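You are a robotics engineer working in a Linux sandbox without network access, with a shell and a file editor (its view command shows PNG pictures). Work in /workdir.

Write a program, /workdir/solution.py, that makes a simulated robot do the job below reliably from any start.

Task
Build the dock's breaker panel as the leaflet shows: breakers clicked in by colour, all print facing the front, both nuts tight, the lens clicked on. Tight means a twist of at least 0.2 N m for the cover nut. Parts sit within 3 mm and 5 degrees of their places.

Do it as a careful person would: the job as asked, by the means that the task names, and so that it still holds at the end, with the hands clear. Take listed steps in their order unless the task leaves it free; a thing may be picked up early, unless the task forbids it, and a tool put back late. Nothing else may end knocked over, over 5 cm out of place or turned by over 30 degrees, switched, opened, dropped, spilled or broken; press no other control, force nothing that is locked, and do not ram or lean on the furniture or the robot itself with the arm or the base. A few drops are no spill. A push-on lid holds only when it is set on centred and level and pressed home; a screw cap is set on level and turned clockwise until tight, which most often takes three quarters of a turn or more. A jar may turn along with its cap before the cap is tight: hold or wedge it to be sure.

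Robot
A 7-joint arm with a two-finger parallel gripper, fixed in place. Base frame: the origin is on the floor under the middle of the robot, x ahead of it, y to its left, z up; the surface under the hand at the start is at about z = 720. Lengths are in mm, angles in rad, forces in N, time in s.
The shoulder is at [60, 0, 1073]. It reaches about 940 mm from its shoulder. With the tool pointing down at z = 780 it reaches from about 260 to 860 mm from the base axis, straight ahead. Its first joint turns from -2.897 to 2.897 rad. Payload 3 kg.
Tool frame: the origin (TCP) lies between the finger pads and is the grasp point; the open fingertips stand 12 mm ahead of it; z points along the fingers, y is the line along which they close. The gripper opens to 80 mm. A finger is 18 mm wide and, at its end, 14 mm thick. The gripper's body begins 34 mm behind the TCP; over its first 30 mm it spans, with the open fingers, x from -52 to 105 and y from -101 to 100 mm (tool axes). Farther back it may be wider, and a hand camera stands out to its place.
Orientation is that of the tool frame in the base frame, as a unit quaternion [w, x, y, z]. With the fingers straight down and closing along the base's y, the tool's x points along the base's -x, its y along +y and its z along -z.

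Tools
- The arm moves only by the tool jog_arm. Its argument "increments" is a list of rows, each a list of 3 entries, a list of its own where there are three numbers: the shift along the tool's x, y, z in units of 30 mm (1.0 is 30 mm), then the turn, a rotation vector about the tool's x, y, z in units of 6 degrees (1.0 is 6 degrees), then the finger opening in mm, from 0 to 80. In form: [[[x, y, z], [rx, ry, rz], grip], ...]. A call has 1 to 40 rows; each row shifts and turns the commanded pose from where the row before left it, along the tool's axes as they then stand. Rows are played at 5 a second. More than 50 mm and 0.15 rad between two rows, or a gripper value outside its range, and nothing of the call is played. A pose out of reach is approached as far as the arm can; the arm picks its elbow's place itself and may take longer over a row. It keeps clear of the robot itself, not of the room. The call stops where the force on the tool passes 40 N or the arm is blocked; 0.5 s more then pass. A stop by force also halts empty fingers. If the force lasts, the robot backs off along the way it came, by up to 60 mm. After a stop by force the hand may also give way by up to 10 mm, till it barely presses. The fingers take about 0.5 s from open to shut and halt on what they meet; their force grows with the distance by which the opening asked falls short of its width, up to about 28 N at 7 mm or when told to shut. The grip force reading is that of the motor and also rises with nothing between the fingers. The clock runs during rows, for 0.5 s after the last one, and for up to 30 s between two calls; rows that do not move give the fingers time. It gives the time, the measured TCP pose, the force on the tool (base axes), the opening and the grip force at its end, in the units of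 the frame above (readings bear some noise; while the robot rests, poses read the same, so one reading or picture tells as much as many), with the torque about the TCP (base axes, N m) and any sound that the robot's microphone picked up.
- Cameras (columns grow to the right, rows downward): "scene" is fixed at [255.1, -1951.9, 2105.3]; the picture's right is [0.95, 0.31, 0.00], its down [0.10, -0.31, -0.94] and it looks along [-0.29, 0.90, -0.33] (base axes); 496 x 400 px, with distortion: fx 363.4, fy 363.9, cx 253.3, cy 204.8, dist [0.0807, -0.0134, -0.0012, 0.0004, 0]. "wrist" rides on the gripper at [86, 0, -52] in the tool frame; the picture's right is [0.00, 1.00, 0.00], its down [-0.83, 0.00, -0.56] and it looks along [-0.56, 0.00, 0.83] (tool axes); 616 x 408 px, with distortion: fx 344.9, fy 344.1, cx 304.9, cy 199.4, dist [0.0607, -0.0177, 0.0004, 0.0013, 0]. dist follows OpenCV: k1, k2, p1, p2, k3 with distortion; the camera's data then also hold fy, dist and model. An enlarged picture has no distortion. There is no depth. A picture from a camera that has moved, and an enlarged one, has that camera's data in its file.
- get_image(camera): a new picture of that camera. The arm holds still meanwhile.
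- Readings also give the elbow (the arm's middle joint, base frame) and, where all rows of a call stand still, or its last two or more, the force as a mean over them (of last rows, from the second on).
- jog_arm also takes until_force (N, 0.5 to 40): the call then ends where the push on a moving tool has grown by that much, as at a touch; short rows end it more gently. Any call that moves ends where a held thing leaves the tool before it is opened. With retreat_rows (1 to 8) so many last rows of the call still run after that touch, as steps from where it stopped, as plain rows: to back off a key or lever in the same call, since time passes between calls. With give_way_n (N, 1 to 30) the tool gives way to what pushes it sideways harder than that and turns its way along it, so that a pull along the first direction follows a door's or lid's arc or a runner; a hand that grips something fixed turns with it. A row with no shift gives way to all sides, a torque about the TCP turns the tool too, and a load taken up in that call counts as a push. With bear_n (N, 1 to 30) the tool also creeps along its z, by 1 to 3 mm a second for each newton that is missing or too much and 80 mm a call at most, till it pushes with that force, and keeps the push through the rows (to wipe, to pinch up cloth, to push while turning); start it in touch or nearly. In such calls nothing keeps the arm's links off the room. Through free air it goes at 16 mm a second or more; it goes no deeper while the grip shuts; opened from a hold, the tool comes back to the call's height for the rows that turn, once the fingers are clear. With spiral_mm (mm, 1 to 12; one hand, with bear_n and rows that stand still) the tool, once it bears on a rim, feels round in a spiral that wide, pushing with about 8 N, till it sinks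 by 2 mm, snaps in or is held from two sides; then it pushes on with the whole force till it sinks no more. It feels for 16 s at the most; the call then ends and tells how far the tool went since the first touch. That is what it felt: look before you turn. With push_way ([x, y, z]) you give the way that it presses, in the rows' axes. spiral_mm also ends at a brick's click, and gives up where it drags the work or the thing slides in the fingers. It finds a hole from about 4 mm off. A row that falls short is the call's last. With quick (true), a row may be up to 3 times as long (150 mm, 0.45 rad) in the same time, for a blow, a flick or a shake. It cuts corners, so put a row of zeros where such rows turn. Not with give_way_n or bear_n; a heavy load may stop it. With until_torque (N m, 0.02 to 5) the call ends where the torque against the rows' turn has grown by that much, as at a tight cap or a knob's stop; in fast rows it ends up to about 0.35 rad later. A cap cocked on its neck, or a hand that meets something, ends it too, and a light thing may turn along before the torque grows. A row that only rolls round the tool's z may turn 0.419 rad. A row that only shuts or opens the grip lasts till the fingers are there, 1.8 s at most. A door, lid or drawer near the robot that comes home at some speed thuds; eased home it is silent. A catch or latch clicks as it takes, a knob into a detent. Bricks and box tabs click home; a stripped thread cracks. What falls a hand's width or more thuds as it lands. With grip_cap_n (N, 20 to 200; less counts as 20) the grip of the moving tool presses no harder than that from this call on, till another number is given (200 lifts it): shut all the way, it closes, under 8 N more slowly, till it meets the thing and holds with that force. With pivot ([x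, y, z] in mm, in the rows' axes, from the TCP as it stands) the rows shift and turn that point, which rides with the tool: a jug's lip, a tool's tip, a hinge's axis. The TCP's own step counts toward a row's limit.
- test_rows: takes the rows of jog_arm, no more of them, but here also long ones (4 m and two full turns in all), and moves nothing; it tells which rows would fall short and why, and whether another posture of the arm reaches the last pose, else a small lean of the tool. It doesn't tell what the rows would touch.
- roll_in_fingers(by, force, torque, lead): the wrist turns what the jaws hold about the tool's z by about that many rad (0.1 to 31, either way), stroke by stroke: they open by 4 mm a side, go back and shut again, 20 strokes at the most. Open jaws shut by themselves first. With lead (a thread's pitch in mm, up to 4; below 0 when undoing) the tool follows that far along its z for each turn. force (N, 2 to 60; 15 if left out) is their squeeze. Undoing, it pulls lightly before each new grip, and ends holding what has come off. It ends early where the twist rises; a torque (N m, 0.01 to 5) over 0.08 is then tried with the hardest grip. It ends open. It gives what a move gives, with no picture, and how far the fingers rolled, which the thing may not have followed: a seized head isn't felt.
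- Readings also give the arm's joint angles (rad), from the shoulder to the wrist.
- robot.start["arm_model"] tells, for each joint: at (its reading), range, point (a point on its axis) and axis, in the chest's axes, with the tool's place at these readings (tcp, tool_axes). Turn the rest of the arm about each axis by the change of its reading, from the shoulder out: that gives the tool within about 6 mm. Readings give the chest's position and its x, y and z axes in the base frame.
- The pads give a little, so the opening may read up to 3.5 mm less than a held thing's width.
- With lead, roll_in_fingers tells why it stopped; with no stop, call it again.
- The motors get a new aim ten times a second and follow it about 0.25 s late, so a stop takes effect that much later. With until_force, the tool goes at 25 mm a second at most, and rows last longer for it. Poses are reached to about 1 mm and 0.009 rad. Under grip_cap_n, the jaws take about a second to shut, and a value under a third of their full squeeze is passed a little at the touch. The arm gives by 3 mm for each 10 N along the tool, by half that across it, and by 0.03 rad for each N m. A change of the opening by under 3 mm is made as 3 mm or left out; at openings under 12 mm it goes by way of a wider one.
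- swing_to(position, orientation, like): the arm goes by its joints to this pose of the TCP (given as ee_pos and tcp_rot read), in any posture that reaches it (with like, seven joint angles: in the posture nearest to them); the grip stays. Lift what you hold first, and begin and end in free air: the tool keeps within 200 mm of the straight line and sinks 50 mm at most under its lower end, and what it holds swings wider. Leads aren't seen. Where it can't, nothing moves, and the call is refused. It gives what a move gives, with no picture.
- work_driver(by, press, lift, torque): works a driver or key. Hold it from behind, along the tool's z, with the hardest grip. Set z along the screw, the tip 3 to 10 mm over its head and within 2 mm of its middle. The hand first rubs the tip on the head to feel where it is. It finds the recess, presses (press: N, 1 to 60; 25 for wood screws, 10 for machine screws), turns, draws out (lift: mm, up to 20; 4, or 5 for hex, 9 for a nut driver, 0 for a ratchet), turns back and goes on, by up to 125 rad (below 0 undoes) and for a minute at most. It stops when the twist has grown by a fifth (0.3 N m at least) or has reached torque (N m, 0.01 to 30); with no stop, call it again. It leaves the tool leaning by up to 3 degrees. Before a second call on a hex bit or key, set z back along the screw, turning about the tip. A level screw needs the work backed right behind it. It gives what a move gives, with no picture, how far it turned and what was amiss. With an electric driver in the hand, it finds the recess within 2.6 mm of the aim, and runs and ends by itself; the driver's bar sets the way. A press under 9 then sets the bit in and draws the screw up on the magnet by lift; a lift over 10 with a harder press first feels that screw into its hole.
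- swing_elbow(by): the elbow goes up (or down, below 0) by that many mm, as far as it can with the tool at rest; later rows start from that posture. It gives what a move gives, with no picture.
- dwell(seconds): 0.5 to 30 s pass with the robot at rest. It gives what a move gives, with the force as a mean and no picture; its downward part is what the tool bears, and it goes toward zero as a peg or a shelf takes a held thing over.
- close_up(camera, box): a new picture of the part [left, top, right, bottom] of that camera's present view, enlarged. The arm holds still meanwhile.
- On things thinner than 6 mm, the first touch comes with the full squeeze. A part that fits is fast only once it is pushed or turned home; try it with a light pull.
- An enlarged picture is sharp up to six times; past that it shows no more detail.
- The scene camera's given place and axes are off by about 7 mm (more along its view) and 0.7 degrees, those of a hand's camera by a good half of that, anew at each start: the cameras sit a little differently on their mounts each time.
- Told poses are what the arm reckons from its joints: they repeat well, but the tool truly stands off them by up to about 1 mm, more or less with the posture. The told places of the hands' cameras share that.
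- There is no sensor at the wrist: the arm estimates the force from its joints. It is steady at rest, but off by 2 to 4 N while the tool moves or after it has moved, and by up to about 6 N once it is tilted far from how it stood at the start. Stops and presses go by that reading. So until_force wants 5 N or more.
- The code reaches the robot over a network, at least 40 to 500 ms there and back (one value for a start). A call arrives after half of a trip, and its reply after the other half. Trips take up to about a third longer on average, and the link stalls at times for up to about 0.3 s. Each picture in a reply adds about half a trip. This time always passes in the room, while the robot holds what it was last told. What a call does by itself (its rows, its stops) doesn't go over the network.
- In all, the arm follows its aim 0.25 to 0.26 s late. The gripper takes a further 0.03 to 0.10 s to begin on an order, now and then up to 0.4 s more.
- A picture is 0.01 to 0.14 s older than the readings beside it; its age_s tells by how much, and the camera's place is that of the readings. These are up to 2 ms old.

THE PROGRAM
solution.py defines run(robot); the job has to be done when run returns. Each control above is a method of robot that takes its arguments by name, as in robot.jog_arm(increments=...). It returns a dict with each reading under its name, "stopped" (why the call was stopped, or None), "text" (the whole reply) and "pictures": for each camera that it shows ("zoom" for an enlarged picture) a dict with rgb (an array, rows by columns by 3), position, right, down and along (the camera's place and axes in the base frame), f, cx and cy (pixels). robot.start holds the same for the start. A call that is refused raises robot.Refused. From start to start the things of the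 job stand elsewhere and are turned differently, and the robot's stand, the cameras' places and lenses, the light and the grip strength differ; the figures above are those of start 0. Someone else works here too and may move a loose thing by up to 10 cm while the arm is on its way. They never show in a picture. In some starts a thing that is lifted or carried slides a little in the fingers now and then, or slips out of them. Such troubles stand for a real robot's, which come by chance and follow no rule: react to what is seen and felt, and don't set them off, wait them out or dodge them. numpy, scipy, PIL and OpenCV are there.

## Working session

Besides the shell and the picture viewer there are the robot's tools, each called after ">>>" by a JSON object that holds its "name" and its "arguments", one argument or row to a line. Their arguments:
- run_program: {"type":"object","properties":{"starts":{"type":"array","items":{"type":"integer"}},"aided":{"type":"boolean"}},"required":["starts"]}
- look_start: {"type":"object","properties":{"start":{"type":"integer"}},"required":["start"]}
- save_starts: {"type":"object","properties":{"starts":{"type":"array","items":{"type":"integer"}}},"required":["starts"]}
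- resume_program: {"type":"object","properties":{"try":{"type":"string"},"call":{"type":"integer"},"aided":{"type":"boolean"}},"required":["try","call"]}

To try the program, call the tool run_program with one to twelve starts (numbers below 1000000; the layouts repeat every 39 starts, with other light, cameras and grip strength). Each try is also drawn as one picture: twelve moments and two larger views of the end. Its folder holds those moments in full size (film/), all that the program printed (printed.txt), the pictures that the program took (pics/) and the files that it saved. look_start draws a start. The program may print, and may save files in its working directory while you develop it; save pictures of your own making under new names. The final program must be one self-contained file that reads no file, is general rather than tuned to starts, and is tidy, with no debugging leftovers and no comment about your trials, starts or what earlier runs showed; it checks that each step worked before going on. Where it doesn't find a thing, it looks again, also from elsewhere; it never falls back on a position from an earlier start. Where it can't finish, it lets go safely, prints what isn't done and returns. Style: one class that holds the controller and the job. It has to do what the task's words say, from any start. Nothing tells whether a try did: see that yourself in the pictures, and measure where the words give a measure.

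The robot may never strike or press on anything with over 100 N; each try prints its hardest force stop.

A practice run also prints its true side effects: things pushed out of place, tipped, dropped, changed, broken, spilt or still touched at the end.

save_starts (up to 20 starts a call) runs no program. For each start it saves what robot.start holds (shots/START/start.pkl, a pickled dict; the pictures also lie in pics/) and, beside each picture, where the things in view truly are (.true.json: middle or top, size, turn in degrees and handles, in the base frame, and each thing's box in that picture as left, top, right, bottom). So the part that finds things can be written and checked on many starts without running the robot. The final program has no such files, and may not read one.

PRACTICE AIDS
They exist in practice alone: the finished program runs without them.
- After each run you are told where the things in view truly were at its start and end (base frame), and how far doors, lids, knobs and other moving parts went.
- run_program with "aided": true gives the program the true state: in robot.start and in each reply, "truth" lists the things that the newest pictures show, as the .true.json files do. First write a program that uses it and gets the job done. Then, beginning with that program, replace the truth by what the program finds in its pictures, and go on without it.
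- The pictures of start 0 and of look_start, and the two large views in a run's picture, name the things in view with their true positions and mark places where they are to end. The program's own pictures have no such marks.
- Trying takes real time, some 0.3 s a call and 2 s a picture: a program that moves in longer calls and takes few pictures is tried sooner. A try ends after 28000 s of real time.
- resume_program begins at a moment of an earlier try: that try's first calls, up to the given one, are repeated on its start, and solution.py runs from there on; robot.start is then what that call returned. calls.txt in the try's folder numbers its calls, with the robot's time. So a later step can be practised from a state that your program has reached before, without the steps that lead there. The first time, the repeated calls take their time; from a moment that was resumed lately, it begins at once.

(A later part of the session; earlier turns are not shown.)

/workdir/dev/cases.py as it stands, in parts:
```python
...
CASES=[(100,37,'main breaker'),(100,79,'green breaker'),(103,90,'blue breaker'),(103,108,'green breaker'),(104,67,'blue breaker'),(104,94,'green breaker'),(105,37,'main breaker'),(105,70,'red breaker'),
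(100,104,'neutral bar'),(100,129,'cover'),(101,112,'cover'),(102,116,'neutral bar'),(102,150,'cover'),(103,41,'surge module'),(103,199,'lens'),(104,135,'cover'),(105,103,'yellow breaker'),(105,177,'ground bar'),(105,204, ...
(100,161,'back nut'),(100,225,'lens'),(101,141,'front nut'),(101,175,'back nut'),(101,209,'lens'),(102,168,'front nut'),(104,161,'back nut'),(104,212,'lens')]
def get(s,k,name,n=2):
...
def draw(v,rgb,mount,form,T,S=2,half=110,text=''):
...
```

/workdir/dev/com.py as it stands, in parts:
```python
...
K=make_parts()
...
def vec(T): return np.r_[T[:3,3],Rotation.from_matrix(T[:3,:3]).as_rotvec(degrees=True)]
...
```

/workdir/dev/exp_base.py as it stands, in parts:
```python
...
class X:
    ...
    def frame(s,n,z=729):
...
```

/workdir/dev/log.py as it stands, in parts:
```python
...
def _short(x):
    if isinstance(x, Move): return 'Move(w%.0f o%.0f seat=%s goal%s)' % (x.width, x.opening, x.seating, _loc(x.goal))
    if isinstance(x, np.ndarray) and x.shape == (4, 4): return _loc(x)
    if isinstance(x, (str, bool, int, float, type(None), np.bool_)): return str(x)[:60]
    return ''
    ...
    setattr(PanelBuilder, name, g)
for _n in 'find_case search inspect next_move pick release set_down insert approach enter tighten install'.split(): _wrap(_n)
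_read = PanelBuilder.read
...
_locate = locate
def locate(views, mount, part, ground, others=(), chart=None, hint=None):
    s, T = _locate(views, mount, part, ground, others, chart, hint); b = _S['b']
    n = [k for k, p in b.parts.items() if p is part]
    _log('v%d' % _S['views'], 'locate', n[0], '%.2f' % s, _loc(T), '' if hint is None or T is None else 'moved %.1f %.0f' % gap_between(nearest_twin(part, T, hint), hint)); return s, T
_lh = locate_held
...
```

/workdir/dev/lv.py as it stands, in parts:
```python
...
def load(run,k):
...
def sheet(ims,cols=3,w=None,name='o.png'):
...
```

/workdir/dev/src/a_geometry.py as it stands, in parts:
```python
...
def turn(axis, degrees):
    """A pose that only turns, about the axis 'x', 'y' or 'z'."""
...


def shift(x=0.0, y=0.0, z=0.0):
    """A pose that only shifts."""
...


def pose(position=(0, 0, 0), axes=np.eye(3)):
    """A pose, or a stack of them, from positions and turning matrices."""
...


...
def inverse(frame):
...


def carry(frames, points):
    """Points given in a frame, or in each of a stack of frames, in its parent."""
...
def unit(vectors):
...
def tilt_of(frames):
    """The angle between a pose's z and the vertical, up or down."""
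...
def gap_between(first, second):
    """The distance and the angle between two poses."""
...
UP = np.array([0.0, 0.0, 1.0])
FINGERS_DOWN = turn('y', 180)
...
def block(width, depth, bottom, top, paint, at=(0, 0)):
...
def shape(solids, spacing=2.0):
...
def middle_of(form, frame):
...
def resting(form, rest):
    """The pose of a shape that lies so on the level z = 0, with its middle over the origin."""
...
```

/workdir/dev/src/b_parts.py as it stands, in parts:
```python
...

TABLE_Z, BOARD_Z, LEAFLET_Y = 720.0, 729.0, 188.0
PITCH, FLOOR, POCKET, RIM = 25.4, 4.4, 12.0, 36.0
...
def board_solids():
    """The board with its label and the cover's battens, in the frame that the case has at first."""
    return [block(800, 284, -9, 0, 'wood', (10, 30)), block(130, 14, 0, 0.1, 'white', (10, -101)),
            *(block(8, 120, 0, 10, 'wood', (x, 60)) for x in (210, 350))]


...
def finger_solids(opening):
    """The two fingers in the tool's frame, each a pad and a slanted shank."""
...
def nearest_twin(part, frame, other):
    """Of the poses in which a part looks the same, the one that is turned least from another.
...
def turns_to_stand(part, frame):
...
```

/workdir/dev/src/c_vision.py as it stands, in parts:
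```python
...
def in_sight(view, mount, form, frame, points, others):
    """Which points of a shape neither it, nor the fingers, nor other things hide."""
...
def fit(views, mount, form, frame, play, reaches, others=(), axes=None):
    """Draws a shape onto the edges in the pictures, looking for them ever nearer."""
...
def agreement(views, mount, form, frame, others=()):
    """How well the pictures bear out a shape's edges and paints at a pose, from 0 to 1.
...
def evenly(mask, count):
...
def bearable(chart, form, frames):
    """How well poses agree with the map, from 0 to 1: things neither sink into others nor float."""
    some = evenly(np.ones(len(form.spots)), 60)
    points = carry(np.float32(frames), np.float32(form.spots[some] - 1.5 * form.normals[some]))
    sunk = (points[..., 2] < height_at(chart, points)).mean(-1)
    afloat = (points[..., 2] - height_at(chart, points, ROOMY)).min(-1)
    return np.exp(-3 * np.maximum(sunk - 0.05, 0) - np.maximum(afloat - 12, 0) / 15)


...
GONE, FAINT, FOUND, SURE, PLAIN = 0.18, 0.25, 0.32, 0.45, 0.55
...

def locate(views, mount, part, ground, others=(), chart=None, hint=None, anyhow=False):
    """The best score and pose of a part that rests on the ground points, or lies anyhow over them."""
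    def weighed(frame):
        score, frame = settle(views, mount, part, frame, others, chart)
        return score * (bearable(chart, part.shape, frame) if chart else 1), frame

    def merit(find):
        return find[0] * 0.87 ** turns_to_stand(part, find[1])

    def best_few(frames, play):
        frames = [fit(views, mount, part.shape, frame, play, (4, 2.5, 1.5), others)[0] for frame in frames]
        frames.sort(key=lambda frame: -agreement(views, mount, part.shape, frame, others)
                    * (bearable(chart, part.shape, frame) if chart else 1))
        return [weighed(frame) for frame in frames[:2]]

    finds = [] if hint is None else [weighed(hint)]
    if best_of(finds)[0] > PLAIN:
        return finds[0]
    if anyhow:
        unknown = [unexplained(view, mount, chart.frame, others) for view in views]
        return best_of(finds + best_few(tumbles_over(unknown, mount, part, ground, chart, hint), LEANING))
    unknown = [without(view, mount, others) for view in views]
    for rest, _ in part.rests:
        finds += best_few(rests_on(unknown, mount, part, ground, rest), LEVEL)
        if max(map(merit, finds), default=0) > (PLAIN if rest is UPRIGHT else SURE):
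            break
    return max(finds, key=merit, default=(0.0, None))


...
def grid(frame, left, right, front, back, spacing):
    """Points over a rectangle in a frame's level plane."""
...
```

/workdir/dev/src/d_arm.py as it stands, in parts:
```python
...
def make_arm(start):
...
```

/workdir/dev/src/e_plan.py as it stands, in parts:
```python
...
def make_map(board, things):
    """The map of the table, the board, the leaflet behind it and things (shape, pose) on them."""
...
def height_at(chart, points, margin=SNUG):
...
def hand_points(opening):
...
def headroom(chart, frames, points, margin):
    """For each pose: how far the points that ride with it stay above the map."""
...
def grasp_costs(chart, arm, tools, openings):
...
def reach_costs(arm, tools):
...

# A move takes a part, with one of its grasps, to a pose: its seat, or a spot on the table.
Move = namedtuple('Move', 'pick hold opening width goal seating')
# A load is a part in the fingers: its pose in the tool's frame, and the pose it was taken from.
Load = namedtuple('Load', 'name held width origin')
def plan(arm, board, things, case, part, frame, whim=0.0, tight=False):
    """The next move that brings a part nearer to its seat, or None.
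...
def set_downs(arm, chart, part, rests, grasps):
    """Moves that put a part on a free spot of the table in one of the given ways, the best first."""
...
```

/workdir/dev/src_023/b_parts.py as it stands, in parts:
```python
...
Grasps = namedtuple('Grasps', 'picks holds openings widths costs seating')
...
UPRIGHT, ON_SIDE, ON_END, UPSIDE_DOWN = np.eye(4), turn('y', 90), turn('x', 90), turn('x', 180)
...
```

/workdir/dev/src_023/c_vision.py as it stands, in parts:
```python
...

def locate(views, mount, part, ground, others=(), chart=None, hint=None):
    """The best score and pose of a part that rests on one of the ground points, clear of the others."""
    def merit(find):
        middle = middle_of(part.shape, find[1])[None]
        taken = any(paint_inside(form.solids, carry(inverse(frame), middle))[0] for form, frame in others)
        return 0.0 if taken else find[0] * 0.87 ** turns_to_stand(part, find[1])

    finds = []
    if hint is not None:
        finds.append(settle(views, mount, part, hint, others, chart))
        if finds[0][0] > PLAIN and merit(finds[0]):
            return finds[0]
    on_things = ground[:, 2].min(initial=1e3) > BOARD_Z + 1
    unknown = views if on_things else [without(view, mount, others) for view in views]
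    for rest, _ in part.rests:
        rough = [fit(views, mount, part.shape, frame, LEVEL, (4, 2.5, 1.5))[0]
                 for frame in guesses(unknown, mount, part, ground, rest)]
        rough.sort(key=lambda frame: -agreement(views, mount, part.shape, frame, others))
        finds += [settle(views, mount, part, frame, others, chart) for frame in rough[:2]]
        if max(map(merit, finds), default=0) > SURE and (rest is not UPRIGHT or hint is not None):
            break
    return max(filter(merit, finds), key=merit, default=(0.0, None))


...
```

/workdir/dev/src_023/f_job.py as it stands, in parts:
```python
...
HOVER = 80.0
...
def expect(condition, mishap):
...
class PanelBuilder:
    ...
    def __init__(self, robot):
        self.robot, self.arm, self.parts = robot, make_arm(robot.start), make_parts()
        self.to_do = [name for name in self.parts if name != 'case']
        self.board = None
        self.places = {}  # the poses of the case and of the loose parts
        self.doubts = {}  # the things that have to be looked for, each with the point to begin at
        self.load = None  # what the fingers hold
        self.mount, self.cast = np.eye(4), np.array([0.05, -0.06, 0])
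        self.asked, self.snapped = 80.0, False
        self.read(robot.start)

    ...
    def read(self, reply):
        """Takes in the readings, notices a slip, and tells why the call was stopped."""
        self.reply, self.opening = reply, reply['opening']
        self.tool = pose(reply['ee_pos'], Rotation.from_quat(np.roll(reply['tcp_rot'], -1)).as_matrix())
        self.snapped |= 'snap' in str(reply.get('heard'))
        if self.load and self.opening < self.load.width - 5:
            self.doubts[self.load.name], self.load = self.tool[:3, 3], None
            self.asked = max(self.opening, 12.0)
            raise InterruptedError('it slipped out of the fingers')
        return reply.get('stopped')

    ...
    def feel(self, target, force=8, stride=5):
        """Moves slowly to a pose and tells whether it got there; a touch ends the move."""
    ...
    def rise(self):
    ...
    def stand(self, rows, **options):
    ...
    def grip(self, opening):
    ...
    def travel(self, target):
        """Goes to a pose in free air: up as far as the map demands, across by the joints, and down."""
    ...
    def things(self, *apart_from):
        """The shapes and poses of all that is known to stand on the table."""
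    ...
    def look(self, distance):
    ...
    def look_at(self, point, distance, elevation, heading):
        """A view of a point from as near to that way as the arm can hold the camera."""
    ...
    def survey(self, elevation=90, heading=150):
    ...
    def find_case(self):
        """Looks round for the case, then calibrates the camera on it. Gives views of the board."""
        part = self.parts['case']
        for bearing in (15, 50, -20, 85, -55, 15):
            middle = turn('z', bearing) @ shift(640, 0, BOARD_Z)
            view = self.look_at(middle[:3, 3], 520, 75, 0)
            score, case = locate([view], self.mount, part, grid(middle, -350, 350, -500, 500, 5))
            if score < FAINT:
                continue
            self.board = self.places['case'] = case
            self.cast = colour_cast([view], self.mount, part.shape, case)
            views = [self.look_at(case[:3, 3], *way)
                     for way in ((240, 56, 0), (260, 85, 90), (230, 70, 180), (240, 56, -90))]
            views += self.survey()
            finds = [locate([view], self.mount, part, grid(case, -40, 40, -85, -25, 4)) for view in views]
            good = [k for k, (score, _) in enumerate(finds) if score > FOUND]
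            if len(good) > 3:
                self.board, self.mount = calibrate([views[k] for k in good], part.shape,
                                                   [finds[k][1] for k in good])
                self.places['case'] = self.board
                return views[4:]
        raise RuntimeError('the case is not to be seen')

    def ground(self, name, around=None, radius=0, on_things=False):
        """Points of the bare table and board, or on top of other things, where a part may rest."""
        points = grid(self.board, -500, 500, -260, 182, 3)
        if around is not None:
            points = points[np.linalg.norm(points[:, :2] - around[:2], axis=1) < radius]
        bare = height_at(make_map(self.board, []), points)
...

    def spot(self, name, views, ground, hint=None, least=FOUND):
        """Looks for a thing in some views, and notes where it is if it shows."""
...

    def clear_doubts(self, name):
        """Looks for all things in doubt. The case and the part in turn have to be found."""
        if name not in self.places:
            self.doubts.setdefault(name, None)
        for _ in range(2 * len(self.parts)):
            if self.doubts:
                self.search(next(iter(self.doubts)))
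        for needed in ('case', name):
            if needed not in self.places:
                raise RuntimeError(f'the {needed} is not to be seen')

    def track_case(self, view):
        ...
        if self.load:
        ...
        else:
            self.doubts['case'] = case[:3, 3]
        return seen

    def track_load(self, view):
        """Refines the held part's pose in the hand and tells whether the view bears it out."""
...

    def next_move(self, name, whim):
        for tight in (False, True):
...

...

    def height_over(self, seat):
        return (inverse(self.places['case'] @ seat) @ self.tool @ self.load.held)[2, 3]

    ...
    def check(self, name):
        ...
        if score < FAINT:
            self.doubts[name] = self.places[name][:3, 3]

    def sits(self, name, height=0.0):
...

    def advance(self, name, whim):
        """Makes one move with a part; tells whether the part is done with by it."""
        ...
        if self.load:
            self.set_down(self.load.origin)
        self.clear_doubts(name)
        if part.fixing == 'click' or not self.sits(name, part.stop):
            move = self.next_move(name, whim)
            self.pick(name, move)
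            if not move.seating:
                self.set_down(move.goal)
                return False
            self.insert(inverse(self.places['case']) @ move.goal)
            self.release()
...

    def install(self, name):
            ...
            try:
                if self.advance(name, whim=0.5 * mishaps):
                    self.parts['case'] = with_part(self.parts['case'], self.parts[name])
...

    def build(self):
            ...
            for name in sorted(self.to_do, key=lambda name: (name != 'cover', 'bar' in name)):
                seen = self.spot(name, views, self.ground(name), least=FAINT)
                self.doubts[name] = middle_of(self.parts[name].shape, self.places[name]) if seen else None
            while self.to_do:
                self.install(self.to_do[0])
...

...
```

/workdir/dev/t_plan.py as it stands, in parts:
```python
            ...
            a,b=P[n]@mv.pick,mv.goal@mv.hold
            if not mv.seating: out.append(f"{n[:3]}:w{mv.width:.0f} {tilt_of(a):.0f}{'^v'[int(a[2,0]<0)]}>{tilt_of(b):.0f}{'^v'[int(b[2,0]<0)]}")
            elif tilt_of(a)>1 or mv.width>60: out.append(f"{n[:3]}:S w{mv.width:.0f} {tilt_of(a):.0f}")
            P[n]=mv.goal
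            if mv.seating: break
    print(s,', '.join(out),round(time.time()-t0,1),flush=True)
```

View /workdir/dev/o.png

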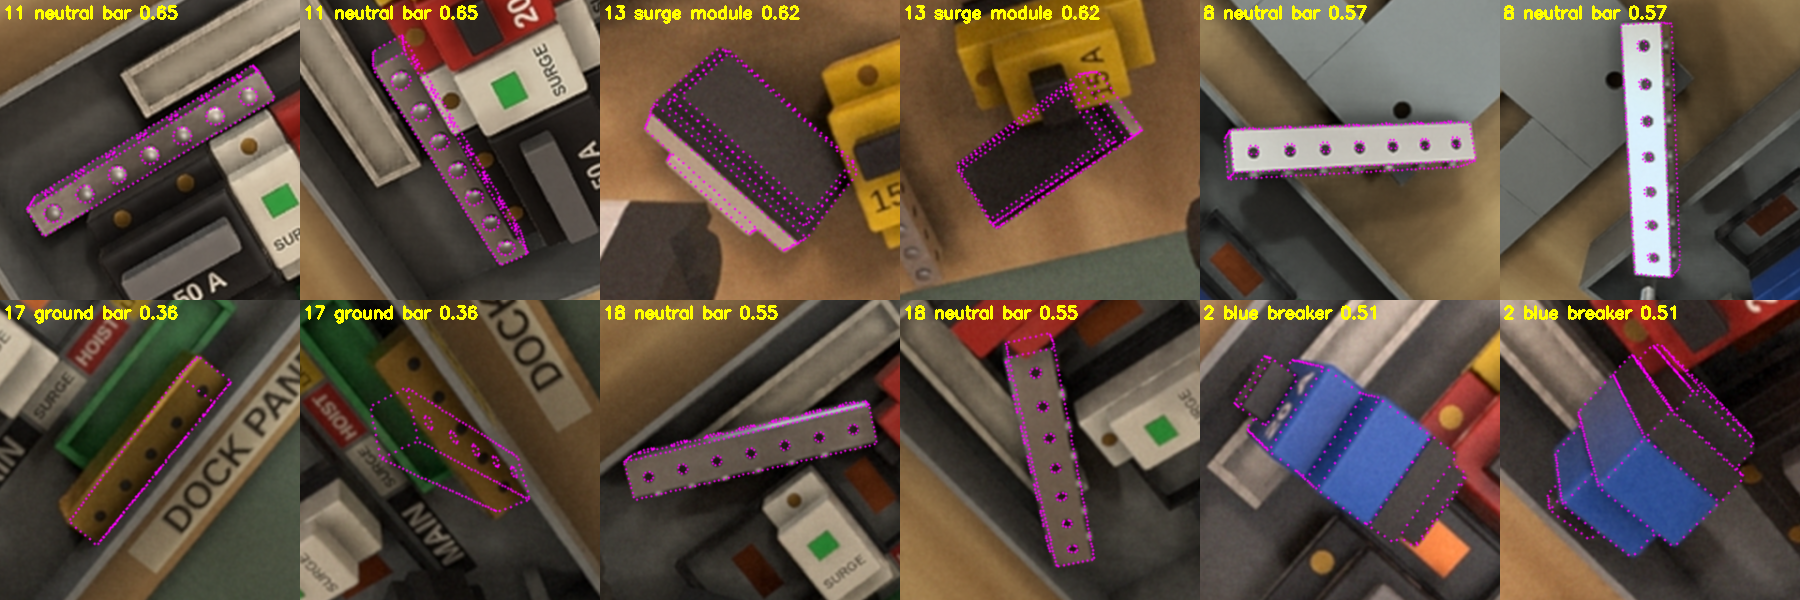

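```bash
cd /workdir/dev; sed -i 's/form.spots\[some\] - 1.5 \* form.normals\[some\]/form.spots[some] - 3 * form.normals[some]/' src/c_vision.py; sed -i 's/afloat - 12, 0/afloat - 8, 0/' src/c_vision.py
export OMP_NUM_THREADS=1; (python tum.py "[0,1,2,3,4,5,6,7,8,9]" o.png > a.txt 2>&1 &  python tum.py "range(10,20)" o2.png > b.txt 2>&1; wait); cat a.txt b.txt
cat > tp.py <<'E'
from cases import *
for i in eval(sys.argv[1]):
    s,k,name=CASES[i]; F,others,B,C=pickle.load(open(f'/tmp/tum{i}.pkl','rb')); t0=time.time()
    arm=make_arm(pickle.load(open(f'../shots/{s%39}/start.pkl','rb')))
    for tight in (False,True):
        mv=plan(arm,B,others,C,K[name],F,0,tight)
        if mv: break
    print(i,name,tight,mv and (mv.seating,mv.width,round(float(tilt_of(F@mv.pick))),turns_to_stand(K[name],mv.goal)),'%.0fs'%(time.time()-t0),flush=True)
E
(python tp.py "range(10)" > a.txt 2>&1 & python tp.py "range(10,20)" > b.txt 2>&1; wait); cat a.txt b.txt
```

```text
0 100 37 main breaker 0.34 1.00 [ -76.47  -10.67   47.53 -140.24  -38.79   15.6 ] 15 s
1 100 79 green breaker 0.57 1.00 [ 12.02  32.08  42.2  -86.78   4.06  -3.89] 13 s
2 103 90 blue breaker 0.50 1.00 [-23.62  19.54  34.54 -68.77  -4.69   5.65] 13 s
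3 103 108 green breaker 0.66 1.00 [ 62.86 -45.99  23.28  -1.46  64.08 -63.23] 13 s
4 104 67 blue breaker 0.54 1.00 [ 61.89 -35.95  31.81  80.36  52.33  50.28] 12 s
5 104 94 green breaker 0.62 1.00 [ 57.33   9.66  12.93   3.27 -11.52  -1.62] 15 s
6 105 37 main breaker 0.61 1.00 [-71.82   2.    36.91  35.95 -84.47  35.74] 17 s
7 105 70 red breaker 0.58 1.00 [  35.83   29.17   49.86   18.44 -150.63   50.88] 13 s
8 100 104 neutral bar 0.57 1.00 [144.63   2.83  35.85 -95.79  47.48 -14.29] 17 s
9 100 129 cover 0.72 1.00 [209.71  61.9   28.32  -0.04  13.39   0.71] 17 s
10 101 112 cover 0.68 1.00 [25.26 14.82 52.3   6.27  2.35  0.8 ] 16 s
11 102 116 neutral bar 0.65 1.00 [ -58.88   34.96    4.02    0.18   -1.06 -178.72] 18 s
12 102 150 cover 0.67 1.00 [85.94 38.66 54.26 -0.42 -0.1   0.09] 16 s
13 103 41 surge module 0.62 1.00 [-285.96   42.18   37.65  152.58   37.14  -63.98] 12 s
14 103 199 lens 0.67 1.00 [ 62.6   48.03  11.72 -48.92   7.19 -90.67] 12 s
15 104 135 cover 0.65 1.00 [157.35  50.62  33.16   0.05  15.8   -1.3 ] 17 s
16 105 103 yellow breaker 0.69 1.00 [-207.64   -0.74   40.14   74.78 -103.85    7.14] 15 s
17 105 177 ground bar 0.46 1.00 [ -18.81  -69.38   28.07 -178.25   -0.18    1.12] 17 s
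18 105 204 neutral bar 0.47 1.00 [-31.21  40.3   26.53 -87.94  14.62 -22.69] 17 s
19 105 253 cover 0.72 1.00 [138.74  42.25  37.73  -1.01  16.4   -6.84] 16 s
0 main breaker False (False, np.float64(49.099999999999994), 19, 1) 3s
1 green breaker False (False, np.float64(23.7), 32, 0) 1s
2 blue breaker False (False, np.float64(23.7), 34, 0) 1s
3 green breaker True None 1s
4 blue breaker False (False, np.float64(23.7), 57, 0) 1s
5 green breaker False (True, np.float64(33.4), 12, 0) 0s
6 main breaker False (False, np.float64(53.6), 0, 1) 3s
7 red breaker True None 1s
8 neutral bar True None 1s
9 cover False (True, np.float64(11.6), 13, 0) 0s
10 cover False (True, np.float64(11.6), 7, 0) 0s
11 neutral bar True None 1s
12 cover False (True, np.float64(11.6), 0, 0) 0s
13 surge module False (False, np.float64(53.6), 40, 1) 3s
14 lens True None 1s
15 cover False (True, np.float64(11.6), 16, 0) 0s
16 yellow breaker True None 1s
17 ground bar True None 1s
18 neutral bar False (False, np.int64(16), 25, 1) 1s
19 cover False (True, np.float64(11.6), 16, 0) 0s
```

```bash
cd /workdir/dev; diff -rq src src_023; ls /tmp/tum*.pkl | wc -l; sed -n '/^def plan/,$p' src/e_plan.py
```

```text
Files src/a_geometry.py and src_023/a_geometry.py differ
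Files src/b_parts.py and src_023/b_parts.py differ
Files src/c_vision.py and src_023/c_vision.py differ
Files src/d_arm.py and src_023/d_arm.py differ
Files src/e_plan.py and src_023/e_plan.py differ
20
def plan(arm, board, things, case, part, frame, whim=0.0, tight=False):
    """The next move that brings a part nearer to its seat, or None.

    whim shuffles the ranking of the grasps; tight lets the fingers pass close by things.
    """
    chart, bare = make_map(board, [*things, (part.shape, frame)]), make_map(board, things)
    grasps = part.grasps._replace(openings=part.grasps.openings - 6 * tight)
    if tight:
        chart.layers[FAIR] = chart.layers[SNUG]
    costs = (grasps.costs + whim * np.random.default_rng(int(10 * whim)).random(len(grasps.costs))
             + grasp_costs(chart, arm, frame @ grasps.picks, grasps.openings))
    moves = []
    usable = np.flatnonzero(np.isfinite(costs) & grasps.seating)
    for seat in seats_of(part, case) if len(usable) else []:
        totals = costs[usable] + seat_costs(bare, arm, seat @ grasps.holds[usable], grasps.widths[usable])
        best = usable[totals.argmin()]
        moves.append((totals.min(), Move(*(field[best] for field in grasps[:4]), seat, True)))
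    total, move = min(moves, key=lambda item: item[0], default=(np.inf, None))
    if np.isfinite(total):
        return move
    here = carry(inverse(board), middle_of(part.shape, frame)[None])[0, :2]
    on_spot = np.linalg.norm(np.array(SPOTS) - here, axis=1).min() < 6
    for turns in range(turns_to_stand(part, frame) if on_spot else 3):
        rests = [rest @ flip for rest, count in part.rests if count == turns
                 for flip in (np.eye(4), turn('z', 180))[:1 + (turns == 1)]]
        for move in set_downs(arm, bare, part, rests, grasps._replace(costs=costs))[:8]:
            if plan(arm, board, things, case, part, move.goal):
                return move
    return None


def set_downs(arm, chart, part, rests, grasps):
    """Moves that put a part on a free spot of the table in one of the given ways, the best first."""
    spots = np.array([chart.frame @ shift(*spot, TABLE_Z - BOARD_Z) @ turn('z', yaw)
                      for spot in SPOTS for yaw in range(0, 360, 30)])
    spot_costs = 3 * np.minimum(*(reach_costs(arm, spots @ shift(z=30) @ FINGERS_DOWN @ turn('z', flip))
                                  for flip in (0, 180)))
    usable, found = np.flatnonzero(np.isfinite(grasps.costs)), []
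    for rest in rests:
        goals = spots @ resting(part.shape, rest)
        free = headroom(chart, goals, part.shape.edges, WIDE) > -1
        alone = chart.frame @ shift(0, -320, TABLE_Z - BOARD_Z) @ resting(part.shape, rest)
        costs = grasps.costs[usable] + hand_costs(make_map(chart.frame, [(part.shape, alone)]),
                                                  alone @ grasps.holds[usable], grasps.openings[usable])
        for k in np.argsort(costs)[:min(6, np.isfinite(costs).sum())]:
            pick, hold, opening, width = (field[usable[k]] for field in grasps[:4])
            totals = costs[k] + spot_costs[free] + grasp_costs(chart, arm, goals[free] @ hold,
                                                               np.full(free.sum(), opening))
            found += [(total, Move(pick, hold, opening, width, goal, False))
                      for total, goal in zip(totals, goals[free]) if np.isfinite(total)]
    moves = []
    for _, move in sorted(found, key=lambda item: item[0]):
        if all(gap_between(move.goal, other.goal)[1] > 10 for other in moves):
            moves.append(move)
    return moves
```

```bash
cd /workdir/dev; cat >> src/e_plan.py <<'E'


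def random_hands(part, frame, whim, count=4000):
    """Tool poses at random spots of a part, pointing roughly down."""
    random = np.random.default_rng(int(10 * whim))
    angles = random.normal(0, (400, 15, 6), (count, 3))
    return pose(random.choice(carry(frame, part.shape.spots), count) + np.outer(random.random(count), 10 * UP),
                Rotation.from_euler('ZYX', angles, degrees=True).as_matrix()) @ FINGERS_DOWN


def plan_fishing(arm, board, things, part, frame, whim):
    """A move that pinches a part anyhow, where the fingers find room, and lays it on a free spot."""
    chart, tools = make_map(board, [*things, (part.shape, frame)]), random_hands(part, frame, whim)
    chart.layers[FAIR] = chart.layers[SNUG]
    local = inverse(tools) @ frame
    x, y, z = np.moveaxis(carry(local, part.shape.spots), 2, 0)
    between, facing = (np.abs(x) < 9) & (z < 12), local[:, 1, :3] @ part.shape.normals.T
    ends = [np.where(between, side * y, -99).max(1) for side in (-1, 1)]
    touches = [between & (z < 10) & (z > -8) & (side * y > end[:, None] - 2) for side, end in zip((-1, 1), ends)]
    firm = np.minimum(*((side * facing * touch).sum(1) / (touch.sum(1) + 1) for side, touch in zip((-1, 1), touches)))
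    widths, picks = ends[0] + ends[1], inverse(local) @ pose(np.outer(ends[1] - ends[0], (0, 0.5, 0)))
    openings = 2 * np.ceil(widths / 2) + 4
    costs = np.linalg.norm(picks[:, :3, 3] - middle_of(part.shape, UPRIGHT), axis=1) / 15 - 15 * firm
    costs[(firm < 0.5) | (openings > 80)] = np.inf
    some = np.isfinite(costs)
    costs[some] += grasp_costs(chart, arm, frame @ picks[some], openings[some])
    print(some.sum(), np.isfinite(costs).sum(), firm[costs.argmin()])
    moves = set_downs(arm, make_map(board, things), part, [pose(axes=frame[:3, :3])],
                      Grasps(picks, picks, openings, widths, costs, None))
    return moves[0] if moves else None
E
cat > tp.py <<'E'
from cases import *
ims=[]
for i in eval(sys.argv[1]):
    s,k,name=CASES[i]; F,others,B,C=pickle.load(open(f'/tmp/tum{i}.pkl','rb')); t0=time.time()
    arm=make_arm(pickle.load(open(f'../shots/{s%39}/start.pkl','rb')))
    mv=plan_fishing(arm,B,others,K[name],F,0)
    print(i,name,mv and (mv.width,vec(mv.pick),round(float(tilt_of(F@mv.pick)))),'%.0fs'%(time.time()-t0),flush=True)
    if mv:
        views,d,_,P,rgbs=get(s,k,name); fs=shape([b for b in finger_solids(mv.opening) if b.paint=='dark'])
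        ims+=[draw(v,r,d['mount'],fs,F@mv.pick,text=f'{i} {name}',half=80) for v,r in zip(views,rgbs)]
sheet(ims,6)
E
python tp.py "[3,7,8,11,14,16,17,1,2,4,6,13]"
```

```text
728 103 0.6697099022991103
3 green breaker (np.float64(44.385640373979875), array([ -2.53, -18.93,  21.62,  89.46, 108.77,  82.94]), 3) 1s
965 444 0.8053472871446206
7 red breaker (np.float64(60.40032204613674), array([ -0.05,  -2.79,  10.59, -33.07,  32.25, 160.55]), 10) 1s
844 118 0.6002748534337222
8 neutral bar None 0s
1408 11 0.7161984672980686
11 neutral bar None 0s
3090 43 0.7482891862365721
14 lens (np.float64(24.448151959292236), array([   8.19,   -5.83,   15.8 , -150.16,   26.39,   45.49]), 7) 1s
837 216 0.7170903118337115
16 yellow breaker (np.float64(60.2548671134816), array([  3.4 ,   0.25,  22.39,  22.83, -49.28,  13.66]), 3) 1s
1902 1 0.5165659579852538
17 ground bar None 0s
1760 644 0.9629917401489952
1 green breaker (np.float64(29.363878447428547), array([ -0.2 ,  -6.74,  24.64, -75.69, -73.86, -78.85]), 9) 1s
1473 439 0.9719106293195949
2 blue breaker (np.float64(56.22154859823089), array([   0.65,  -16.31,   27.15, -112.49,   14.03,    2.61]), 6) 1s
1697 415 0.9215461552671887
4 blue breaker (np.float64(26.469423546244368), array([  1.96,  27.15,   4.64,  66.18, -83.17,  87.79]), 8) 1s
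1737 602 0.9363685092367046
6 main breaker (np.float64(56.50759451048771), array([  19.22,    0.29,   17.52,  128.4 ,   -1.13, -113.64]), 9) 1s
966 205 0.888221915555498
13 surge module (np.float64(58.270255107545594), array([   1.05,    0.56,   14.72,  -62.34,    7.51, -154.66]), 2) 1s
```

View /workdir/dev/o.png

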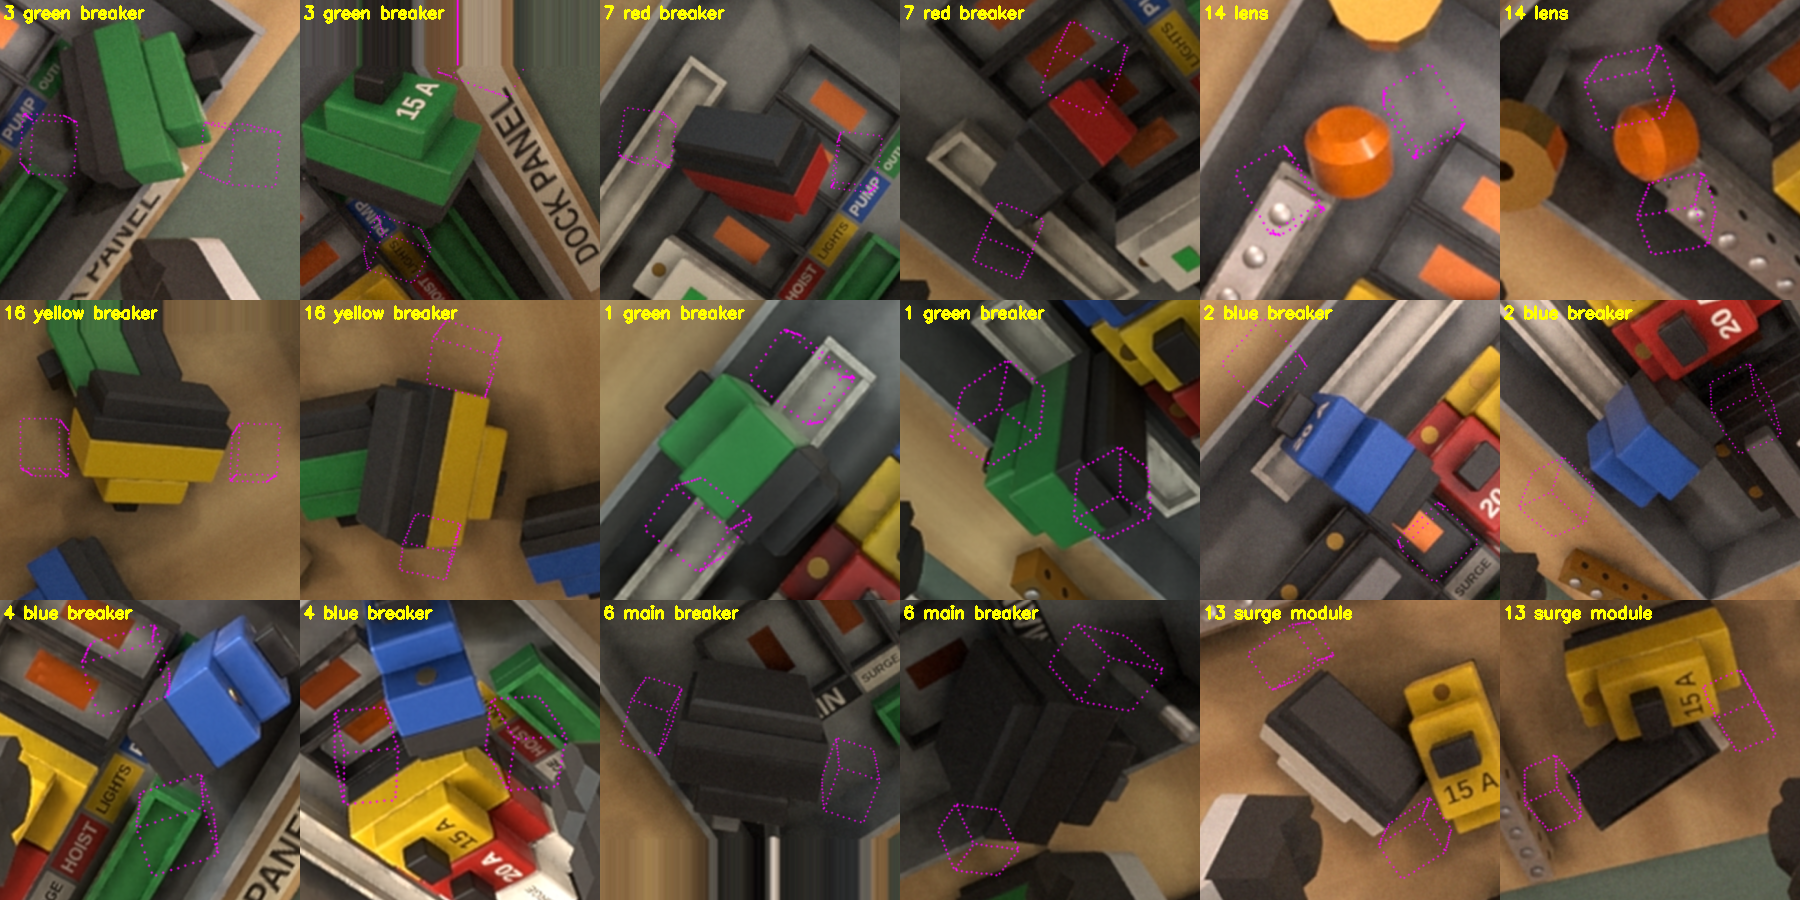

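```bash
cd /workdir/dev; python - <<'E'
s=open('src/e_plan.py').read()
a=s.index("def random_hands")
s=s[:a]+'''def random_hands(part, frame, random):
    """Tool poses at random spots of a part, pointing roughly down."""
    turns = Rotation.from_euler('ZYX', random.normal(0, (400, 15, 6), (4000, 3)), degrees=True)
    places = random.choice(carry(frame, part.shape.spots), len(turns))
    return pose(places + np.outer(random.random(len(turns)), 10 * UP), turns.as_matrix()) @ FINGERS_DOWN


def plan_fishing(arm, board, things, part, frame, random):
    """A move that pinches a part anyhow, where the fingers find room, and lays it on a free spot."""
    chart, bare = make_map(board, [*things, (part.shape, frame)]), make_map(board, things)
    chart.layers[FAIR] = chart.layers[SNUG]
    local = inverse(random_hands(part, frame, random)) @ frame
    x, y, z = np.moveaxis(carry(local, part.shape.spots), 2, 0)
    between, facing = (np.abs(x) < 9) & (z < 12), local[:, 1, :3] @ part.shape.normals.T
    ends, square = {}, 1.0
    for side in (-1, 1):
        ends[side] = np.where(between, side * y, -99).max(1)
        touched = between & (np.abs(z - 1) < 9) & (side * y > ends[side][:, None] - 2)
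        square = np.minimum(square, (side * facing * touched).sum(1) / (touched.sum(1) + 1))
    picks = inverse(local) @ pose(np.outer(ends[1] - ends[-1], (0, 0.5, 0)))
    openings = 2 * np.ceil((ends[1] + ends[-1]) / 2) + 4
    costs = np.linalg.norm(picks[:, :3, 3] - middle_of(part.shape, UPRIGHT), axis=1) / 15 - 15 * square
    usable = np.flatnonzero((square > 0.5) & (openings <= 80))
    costs = costs[usable] + grasp_costs(chart, arm, frame @ picks[usable], openings[usable])
    if not np.isfinite(costs).any():
        return None
    pick, opening = picks[usable[costs.argmin()]], openings[usable[costs.argmin()]]
    points = np.r_[part.shape.edges, carry(pick, hand_points(opening))]
    goals = table_spots(board) @ resting(part.shape, pose(axes=frame[:3, :3]))
    goals = shift(z=TABLE_Z - carry(goals[0], points)[:, 2].min()) @ goals
    costs = reach_costs(arm, goals @ pick) + np.where(headroom(bare, goals, points, WIDE) > -1, 0, np.inf)
    return Move(pick, pick, opening, 12, goals[costs.argmin()], 'fish') if costs.min() < np.inf else None


def plan_drag(arm, board, things, part, frame, random):
    """A move in which the shut fingers bear on a part and drag it a little toward more room."""
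    chart, bare = make_map(board, [*things, (part.shape, frame)]), make_map(board, things)
    tools, points = random_hands(part, frame, random), hand_points(0)
    tools[:, 2, 3] -= headroom(chart, tools, points, SNUG)
    ways = pose(25 * unit(random.normal(size=(len(tools), 3)) * (1, 1, 0)))
    costs = tilt_of(tools) / 30 + np.linalg.norm(tools[:, :2, 3] - middle_of(part.shape, frame)[:2], axis=1) / 30
    for share, margin, weight in ((0, SNUG, 0), (0.3, SNUG, 30), (0.6, SNUG, 20), (1, WIDE, 10)):
        step = pose(share * ways[:, :3, 3])
        spots = carry(step @ frame, part.shape.spots[::5])
        costs += weight * (height_at(bare, spots, margin) > spots[..., 2] + 2).mean(1)
        costs[headroom(bare, step @ tools, points, FAIR) < 3] = np.inf
    best = np.argsort(costs)[:200]
    costs = costs[best] + reach_costs(arm, tools[best]) + reach_costs(arm, shift(z=100) @ tools[best])
    pick, goal = inverse(frame) @ tools[best[costs.argmin()]], ways[best[costs.argmin()]] @ frame
    return Move(pick, pick, 0, 0, goal, 'drag') if costs.min() < np.inf else None
'''
s=s.replace('''    spots = np.array([chart.frame @ shift(*spot, TABLE_Z - BOARD_Z) @ turn('z', yaw)
                      for spot in SPOTS for yaw in range(0, 360, 30)])
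''','''    spots = table_spots(chart.frame)
''').replace('''def set_downs(''','''def table_spots(board):
    return np.array([board @ shift(*spot, TABLE_Z - BOARD_Z) @ turn('z', yaw)
                     for spot in SPOTS for yaw in range(0, 360, 30)])


def set_downs(''')
s=s.replace('''# A move takes a part, with one of its grasps, to a pose: its seat, or a spot on the table.
Move = namedtuple('Move', 'pick hold opening width goal seating')''','''# A move takes a part to a goal. Its kind is 'seat' (into the case), 'rest' (onto a spot of the
# table) or, for a part that none of its grasps reaches, 'fish' or 'drag'.
Move = namedtuple('Move', 'pick hold opening width goal kind')''')
s=s.replace("seat, True)))","seat, 'seat')))").replace("goal, False))","goal, 'rest'))")
s=s.replace('''def plan(arm, board, things, case, part, frame, whim=0.0, tight=False):
    """The next move that brings a part nearer to its seat, or None.

    whim shuffles the ranking of the grasps; tight lets the fingers pass close by things.
''','''def plan(arm, board, things, case, part, frame, whims=0.0, tight=False):
    """The next move that brings a part nearer to its seat with one of its grasps, or None.

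    whims shuffle the ranking of the grasps; tight lets the fingers pass close by things.
''').replace('''    costs = (grasps.costs + whim * np.random.default_rng(int(10 * whim)).random(len(grasps.costs))
             + grasp_costs(chart, arm, frame @ grasps.picks, grasps.openings))
''','''    costs = grasps.costs + whims + grasp_costs(chart, arm, frame @ grasps.picks, grasps.openings)
''')
open('src/e_plan.py','w').write(s)

s=open('src/c_vision.py').read()
s=s.replace("some = evenly(np.ones(len(form.spots)), 60)","some = evenly(form.normals[:, 2] > -0.5, 60)")
open('src/c_vision.py','w').write(s)

s=open('src/f_job.py').read()
def rep(a,b):
    global s
    assert s.count(a)==1,a
    s=s.replace(a,b)
rep("each with the point to begin at","each with its likeliest pose")
rep("        self.asked, self.snapped = 80.0, False\n","        self.asked, self.snapped, self.random = 80.0, False, np.random.default_rng(0)\n")
rep("self.doubts[self.load.name], self.load = self.tool[:3, 3], None","self.doubts[self.load.name], self.load = self.tool @ self.load.held, None")
a=s.index("    def ground(self"); b=s.index("    def clear_doubts")
s=s[:a]+'''    def ground(self, name, near=None, radius=0, anyhow=False):
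        """Points of the bare table and board, or of things on them too, where a thing may lie."""
        points = grid(self.board, -500, 500, -260, LEAFLET_Y - 6, 3)
        if near is not None:
            away = points - middle_of(self.parts[name].shape, near)
            points = points[np.hypot(away[:, 0], away[:, 1]) < radius]
        points[:, 2] = height_at(make_map(self.board, self.things(name)), points)
        if not anyhow:
            points = points[points[:, 2] == height_at(make_map(self.board, []), points)]
            if name == 'cover':
                points[:, 2] = BOARD_Z + BATTEN
        return points

    def spot(self, name, views, least, hint=None, radius=0, anyhow=False):
        """Looks for a thing in some views, and notes where it is if it shows."""
        part, others = self.parts[name], self.things(name)
        score, frame = locate(views, self.mount, part, self.ground(name, hint, radius, anyhow), others,
                              make_map(self.board, others), hint, anyhow)
        if score > least:
            self.places[name] = frame if hint is None else nearest_twin(part, frame, hint)
            self.doubts.pop(name, None)
        return score > least

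    def review(self, views):
        """Puts those things in doubt that should show in the views where they were, but don't."""
        for name, frame in self.places.items():
            form, others = self.parts[name].shape, self.things(name)
            open_views = [view for view in views
                          if in_sight(view, self.mount, form, frame, form.spots, others).mean() > 0.25]
            if open_views:
                near, _ = fit(open_views, self.mount, form, frame, (2, 2, 1, 0.2, 0.2, 2), (2, 1.2, 0.8), others)
                if agreement(open_views, self.mount, form, near, others) < GONE:
                    self.doubts.setdefault(name, frame)

    def inspect(self, name, hint, least):
        """Looks for a thing round a pose from close by: as it would rest, then as it may have tumbled."""
        form = self.parts[name].shape
        point, distance = np.r_[middle_of(form, hint)[:2], BOARD_Z + 10], 190 + 0.6 * np.ptp(form.corners[:, 0])
        views = [self.look_at(point, distance, *way) for way in ((85, 150), (62, 60))]
        found = self.spot(name, views, SURE, hint, 170)
        if not found:
            views += [self.look_at(point, distance + 40, *way) for way in ((62, -30), (70, 240))]
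            found = self.spot(name, views, least, hint, 150, anyhow=True)
        self.review(views)
        return found

    def search(self, name):
        """Looks for a thing round its likeliest pose, then wherever views of the whole table suggest."""
        part = self.parts[name]
        if self.doubts[name] is not None and self.inspect(name, self.doubts[name], SURE):
            return
        if name != 'case':
            self.places.pop(name, None)
        for way, least in (((90, 150), SURE), ((70, 30), 0.9 * SURE), ((70, -90), 0.8 * SURE)):
            views, decoys = self.survey(*way), []
            self.review(views)
            for anyhow in (False, False, True, True):
                score, frame = locate(views, self.mount, part, self.ground(name, anyhow=anyhow),
                                      self.things(name) + decoys, make_map(self.board, self.things(name)),
                                      anyhow=anyhow)
                if score > FAINT:
                    if self.inspect(name, frame, least):
                        return
                    decoys.append((part.shape, frame))
        del self.doubts[name]

'''+s[b:]
rep('''things in doubt. The case and the part in turn have to be found."""''','''things in doubt. The part in turn has to be found."""''')
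rep('''        for needed in ('case', name):
            if needed not in self.places:
                raise RuntimeError(f'the {needed} is not to be seen')
''','''        if name not in self.places:
            raise RuntimeError(f'the {name} is not to be seen')
''')
rep("self.doubts['case'] = case[:3, 3]","self.doubts['case'] = self.places['case']")
a=s.index("    def next_move"); b=s.index("    def height_over")
s=s[:a]+'''    def next_move(self, name, mishaps):
        """The best move with a part; after mishaps, other grasps get their turn."""
        part, frame, scene = self.parts[name], self.places[name], (self.arm, self.board, self.things(name))
        whims = 0.5 * mishaps * self.random.random(len(part.grasps.costs))
        move = (plan(*scene, self.places['case'], part, frame, whims)
                or plan(*scene, self.places['case'], part, frame, whims, tight=True)
                or plan_fishing(*scene, part, frame, self.random)
                or plan_drag(*scene, part, frame, self.random))
        if not move:
            self.doubts[name] = frame
            raise InterruptedError('the fingers cannot get at it')
        return move

    def reach_for(self, name, move):
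        """Brings the fingers to just over a part, after a last look. Gives their pose at the part."""
        expected, self.asked = self.places[name], float(move.opening)
        self.travel(shift(z=HOVER) @ expected @ move.pick)
        self.stand(1)
        view, self.doubts[name] = self.look(160), expected
        self.spot(name, [view], FOUND, expected, 70 if name == 'cover' else 30)
        self.review([view])
        target = self.places[name] @ move.pick
        far, turned = gap_between(target, expected @ move.pick)
        room = headroom(make_map(self.board, self.things(name)), target, hand_points(move.opening), SNUG)
        expect(not self.doubts and far < 10 and turned < 16 and room > 0.5, 'things are not where they were')
        self.doubts[name] = self.places[name]
        self.move(shift(z=40) @ target)
        expect(self.feel(shift(z=10) @ target), 'the fingers met something')
        return target

    def pick(self, name, move):
        expect(self.feel(self.reach_for(name, move)), 'the fingers met something')
        self.grip(0)
        if not -4 < self.opening - move.width < (80 if move.kind == 'fish' else 2.5):
            self.grip(move.opening)
            raise InterruptedError('the fingers missed it')
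        del self.doubts[name]
        self.load = Load(name, inverse(move.hold), move.width, self.places.pop(name))
        self.rise()

    def drag(self, name, move):
        way = move.goal[:3, 3] - self.places[name][:3, 3]
        self.move(shift(z=-3) @ self.reach_for(name, move), 2, until_force=6)
        self.move(shift(*way) @ self.tool, 2, bear_n=8, push_way=list(-self.tool[2, :3]))
        self.places[name] = self.doubts[name] = move.goal

    def release(self):
        """Opens as far as there is room, and rises."""
        load, self.load = self.load, None
        wide = max(load.width, self.opening) + 11
        roomy = headroom(make_map(self.board, self.things()), self.tool, hand_points(wide), SNUG) > 0
        self.places[load.name] = self.tool @ load.held
        self.grip(min(wide if roomy else self.opening + 3.5, 80))
        self.rise()

    def set_down(self, goal, sure=True):
        """Sets the held part down; it is looked for again unless it is sure to rest as planned."""
        self.travel(shift(z=45) @ goal @ inverse(self.load.held))
        sure &= self.track_load(self.look(110))
        target, name = goal @ inverse(self.load.held), self.load.name
        if self.feel(shift(z=12) @ target):
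            self.move(shift(z=-2) @ target, 2, until_force=6)
        self.release()
        self.places[name] = goal
        if not sure:
            self.doubts[name] = goal

'''+s[b:]
rep('''        if score < FAINT:
            self.doubts[name] = self.places[name][:3, 3]''','''        if score < FAINT:
            self.doubts[name] = self.places[name]''')
rep("def advance(self, name, whim):","def advance(self, name, mishaps):")
rep("            self.set_down(self.load.origin)\n        self.clear_doubts","            self.set_down(self.load.origin, sure=False)\n        self.clear_doubts")
rep('''            move = self.next_move(name, whim)
            self.pick(name, move)
            if not move.seating:
                self.set_down(move.goal)
                return False
''','''            move = self.next_move(name, mishaps)
            if move.kind == 'drag':
                self.drag(name, move)
                return False
            self.pick(name, move)
            if move.kind != 'seat':
                self.set_down(move.goal, sure=move.kind == 'rest')
                return False
''')
rep("            self.doubts[name] = self.places[name][:3, 3]\n            raise","            self.doubts[name] = self.places[name]\n            raise")
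rep("self.advance(name, whim=0.5 * mishaps)","self.advance(name, mishaps)")
rep('''                seen = self.spot(name, views, self.ground(name), least=FAINT)
                self.doubts[name] = middle_of(self.parts[name].shape, self.places[name]) if seen else None
''','''                self.spot(name, views, FAINT)
                self.doubts[name] = self.places.get(name)
''')
open('src/f_job.py','w').write(s)
s=open('src/b_parts.py').read()
s=s.replace("TABLE_Z, BOARD_Z, LEAFLET_Y = 720.0, 729.0, 188.0","TABLE_Z, BOARD_Z, LEAFLET_Y, BATTEN = 720.0, 729.0, 188.0, 10.0").replace("block(8, 120, 0, 10, 'wood'","block(8, 120, 0, BATTEN, 'wood'")
open('src/b_parts.py','w').write(s)

s=open('log.py').read()
s=s.replace("x.seating","x.kind").replace("'find_case search inspect next_move pick release","'find_case search inspect next_move pick drag release")
s=s.replace("def locate(views, mount, part, ground, others=(), chart=None, hint=None):\n    s, T = _locate(views, mount, part, ground, others, chart, hint)","def locate(views, mount, part, ground, others=(), chart=None, hint=None, anyhow=False):\n    s, T = _locate(views, mount, part, ground, others, chart, hint, anyhow)").replace("'locate', n[0],","'locate', n[0] + ' ANYHOW' * anyhow,")
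open('log.py','w').write(s)
s=open('t_plan.py').read().replace("if not mv.seating","if mv.kind!='seat'").replace("if mv.seating","if mv.kind=='seat'")
open('t_plan.py','w').write(s)
E
cat > tp.py <<'E'
from cases import *
ims=[]
for i in eval(sys.argv[1]):
    s,k,name=CASES[i]; F,others,B,C=pickle.load(open(f'/tmp/tum{i}.pkl','rb'))
    arm=make_arm(pickle.load(open(f'../shots/{s%39}/start.pkl','rb')))
    views,d,_,P,rgbs=get(s,k,name)
    for f in (plan_fishing,plan_drag):
        t0=time.time(); mv=f(arm,B,others,K[name],F,np.random.default_rng(0))
        print(i,name,mv and (mv.kind,mv.opening,vec(mv.pick)[:3],round(float(tilt_of(F@mv.pick))),(inverse(B)@mv.goal)[:3,3]-(inverse(B)@F)[:3,3]),'%.0fs'%(time.time()-t0),flush=True)
        fs=shape([b for b in finger_solids(mv.opening if mv else 0) if b.paint=='dark'])
        ims+=[draw(views[0],rgbs[0],d['mount'],fs,mv and F@mv.pick,text=f'{i} {name} {mv and mv.kind}',half=80)]
sheet(ims,6)
E
python tp.py "[3,8,11,14,16,17]"
```

```text
3 green breaker ('fish', np.float64(62.0), array([-1.93, -5.34, 22.54]), 3, array([-466.97, -108.18,  -13.95])) 0s
3 green breaker ('drag', 0, array([-22.63, -20.65,  42.38]), 4, array([19.9 , 15.14, -0.  ])) 2s
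8 neutral bar ('fish', np.float64(30.0), array([ 1.89, -3.89,  6.42]), 6, array([-552.88, -179.04,  -21.8 ])) 0s
8 neutral bar ('drag', 0, array([ -8.21, -22.54,   2.4 ]), 1, array([24.99, -0.52, -0.  ])) 2s
11 neutral bar ('fish', np.float64(22.0), array([39.  , -0.39, 19.17]), 10, array([-341.07, -210.06,  -12.95])) 0s
11 neutral bar ('drag', 0, array([ 6.42, -5.81, 29.78]), 2, array([23.95,  7.18,  0.  ])) 2s
14 lens ('fish', np.float64(30.0), array([ 2.84, -3.79, 19.77]), 11, array([-456.8 , -224.2 ,  -12.35])) 1s
14 lens ('drag', 0, array([ 13.24, -11.13,  24.93]), 4, array([ 11.01, -22.44,   0.  ])) 2s
16 yellow breaker ('fish', np.float64(64.0), array([-3.52, -0.69, 19.25]), 5, array([-201.19, -157.12,  -10.46])) 0s
16 yellow breaker ('drag', 0, array([24.69, 14.03, -6.51]), 2, array([  6.26, -24.2 ,   0.01])) 2s
17 ground bar ('fish', np.float64(76.0), array([-0.58, -4.83, -2.08]), 3, array([-381.3 , -105.89,  -19.1 ])) 0s
17 ground bar ('drag', 0, array([ -8.33,  -6.9 , -15.05]), 11, array([-13.12,  21.28,  -0.01])) 2s
```

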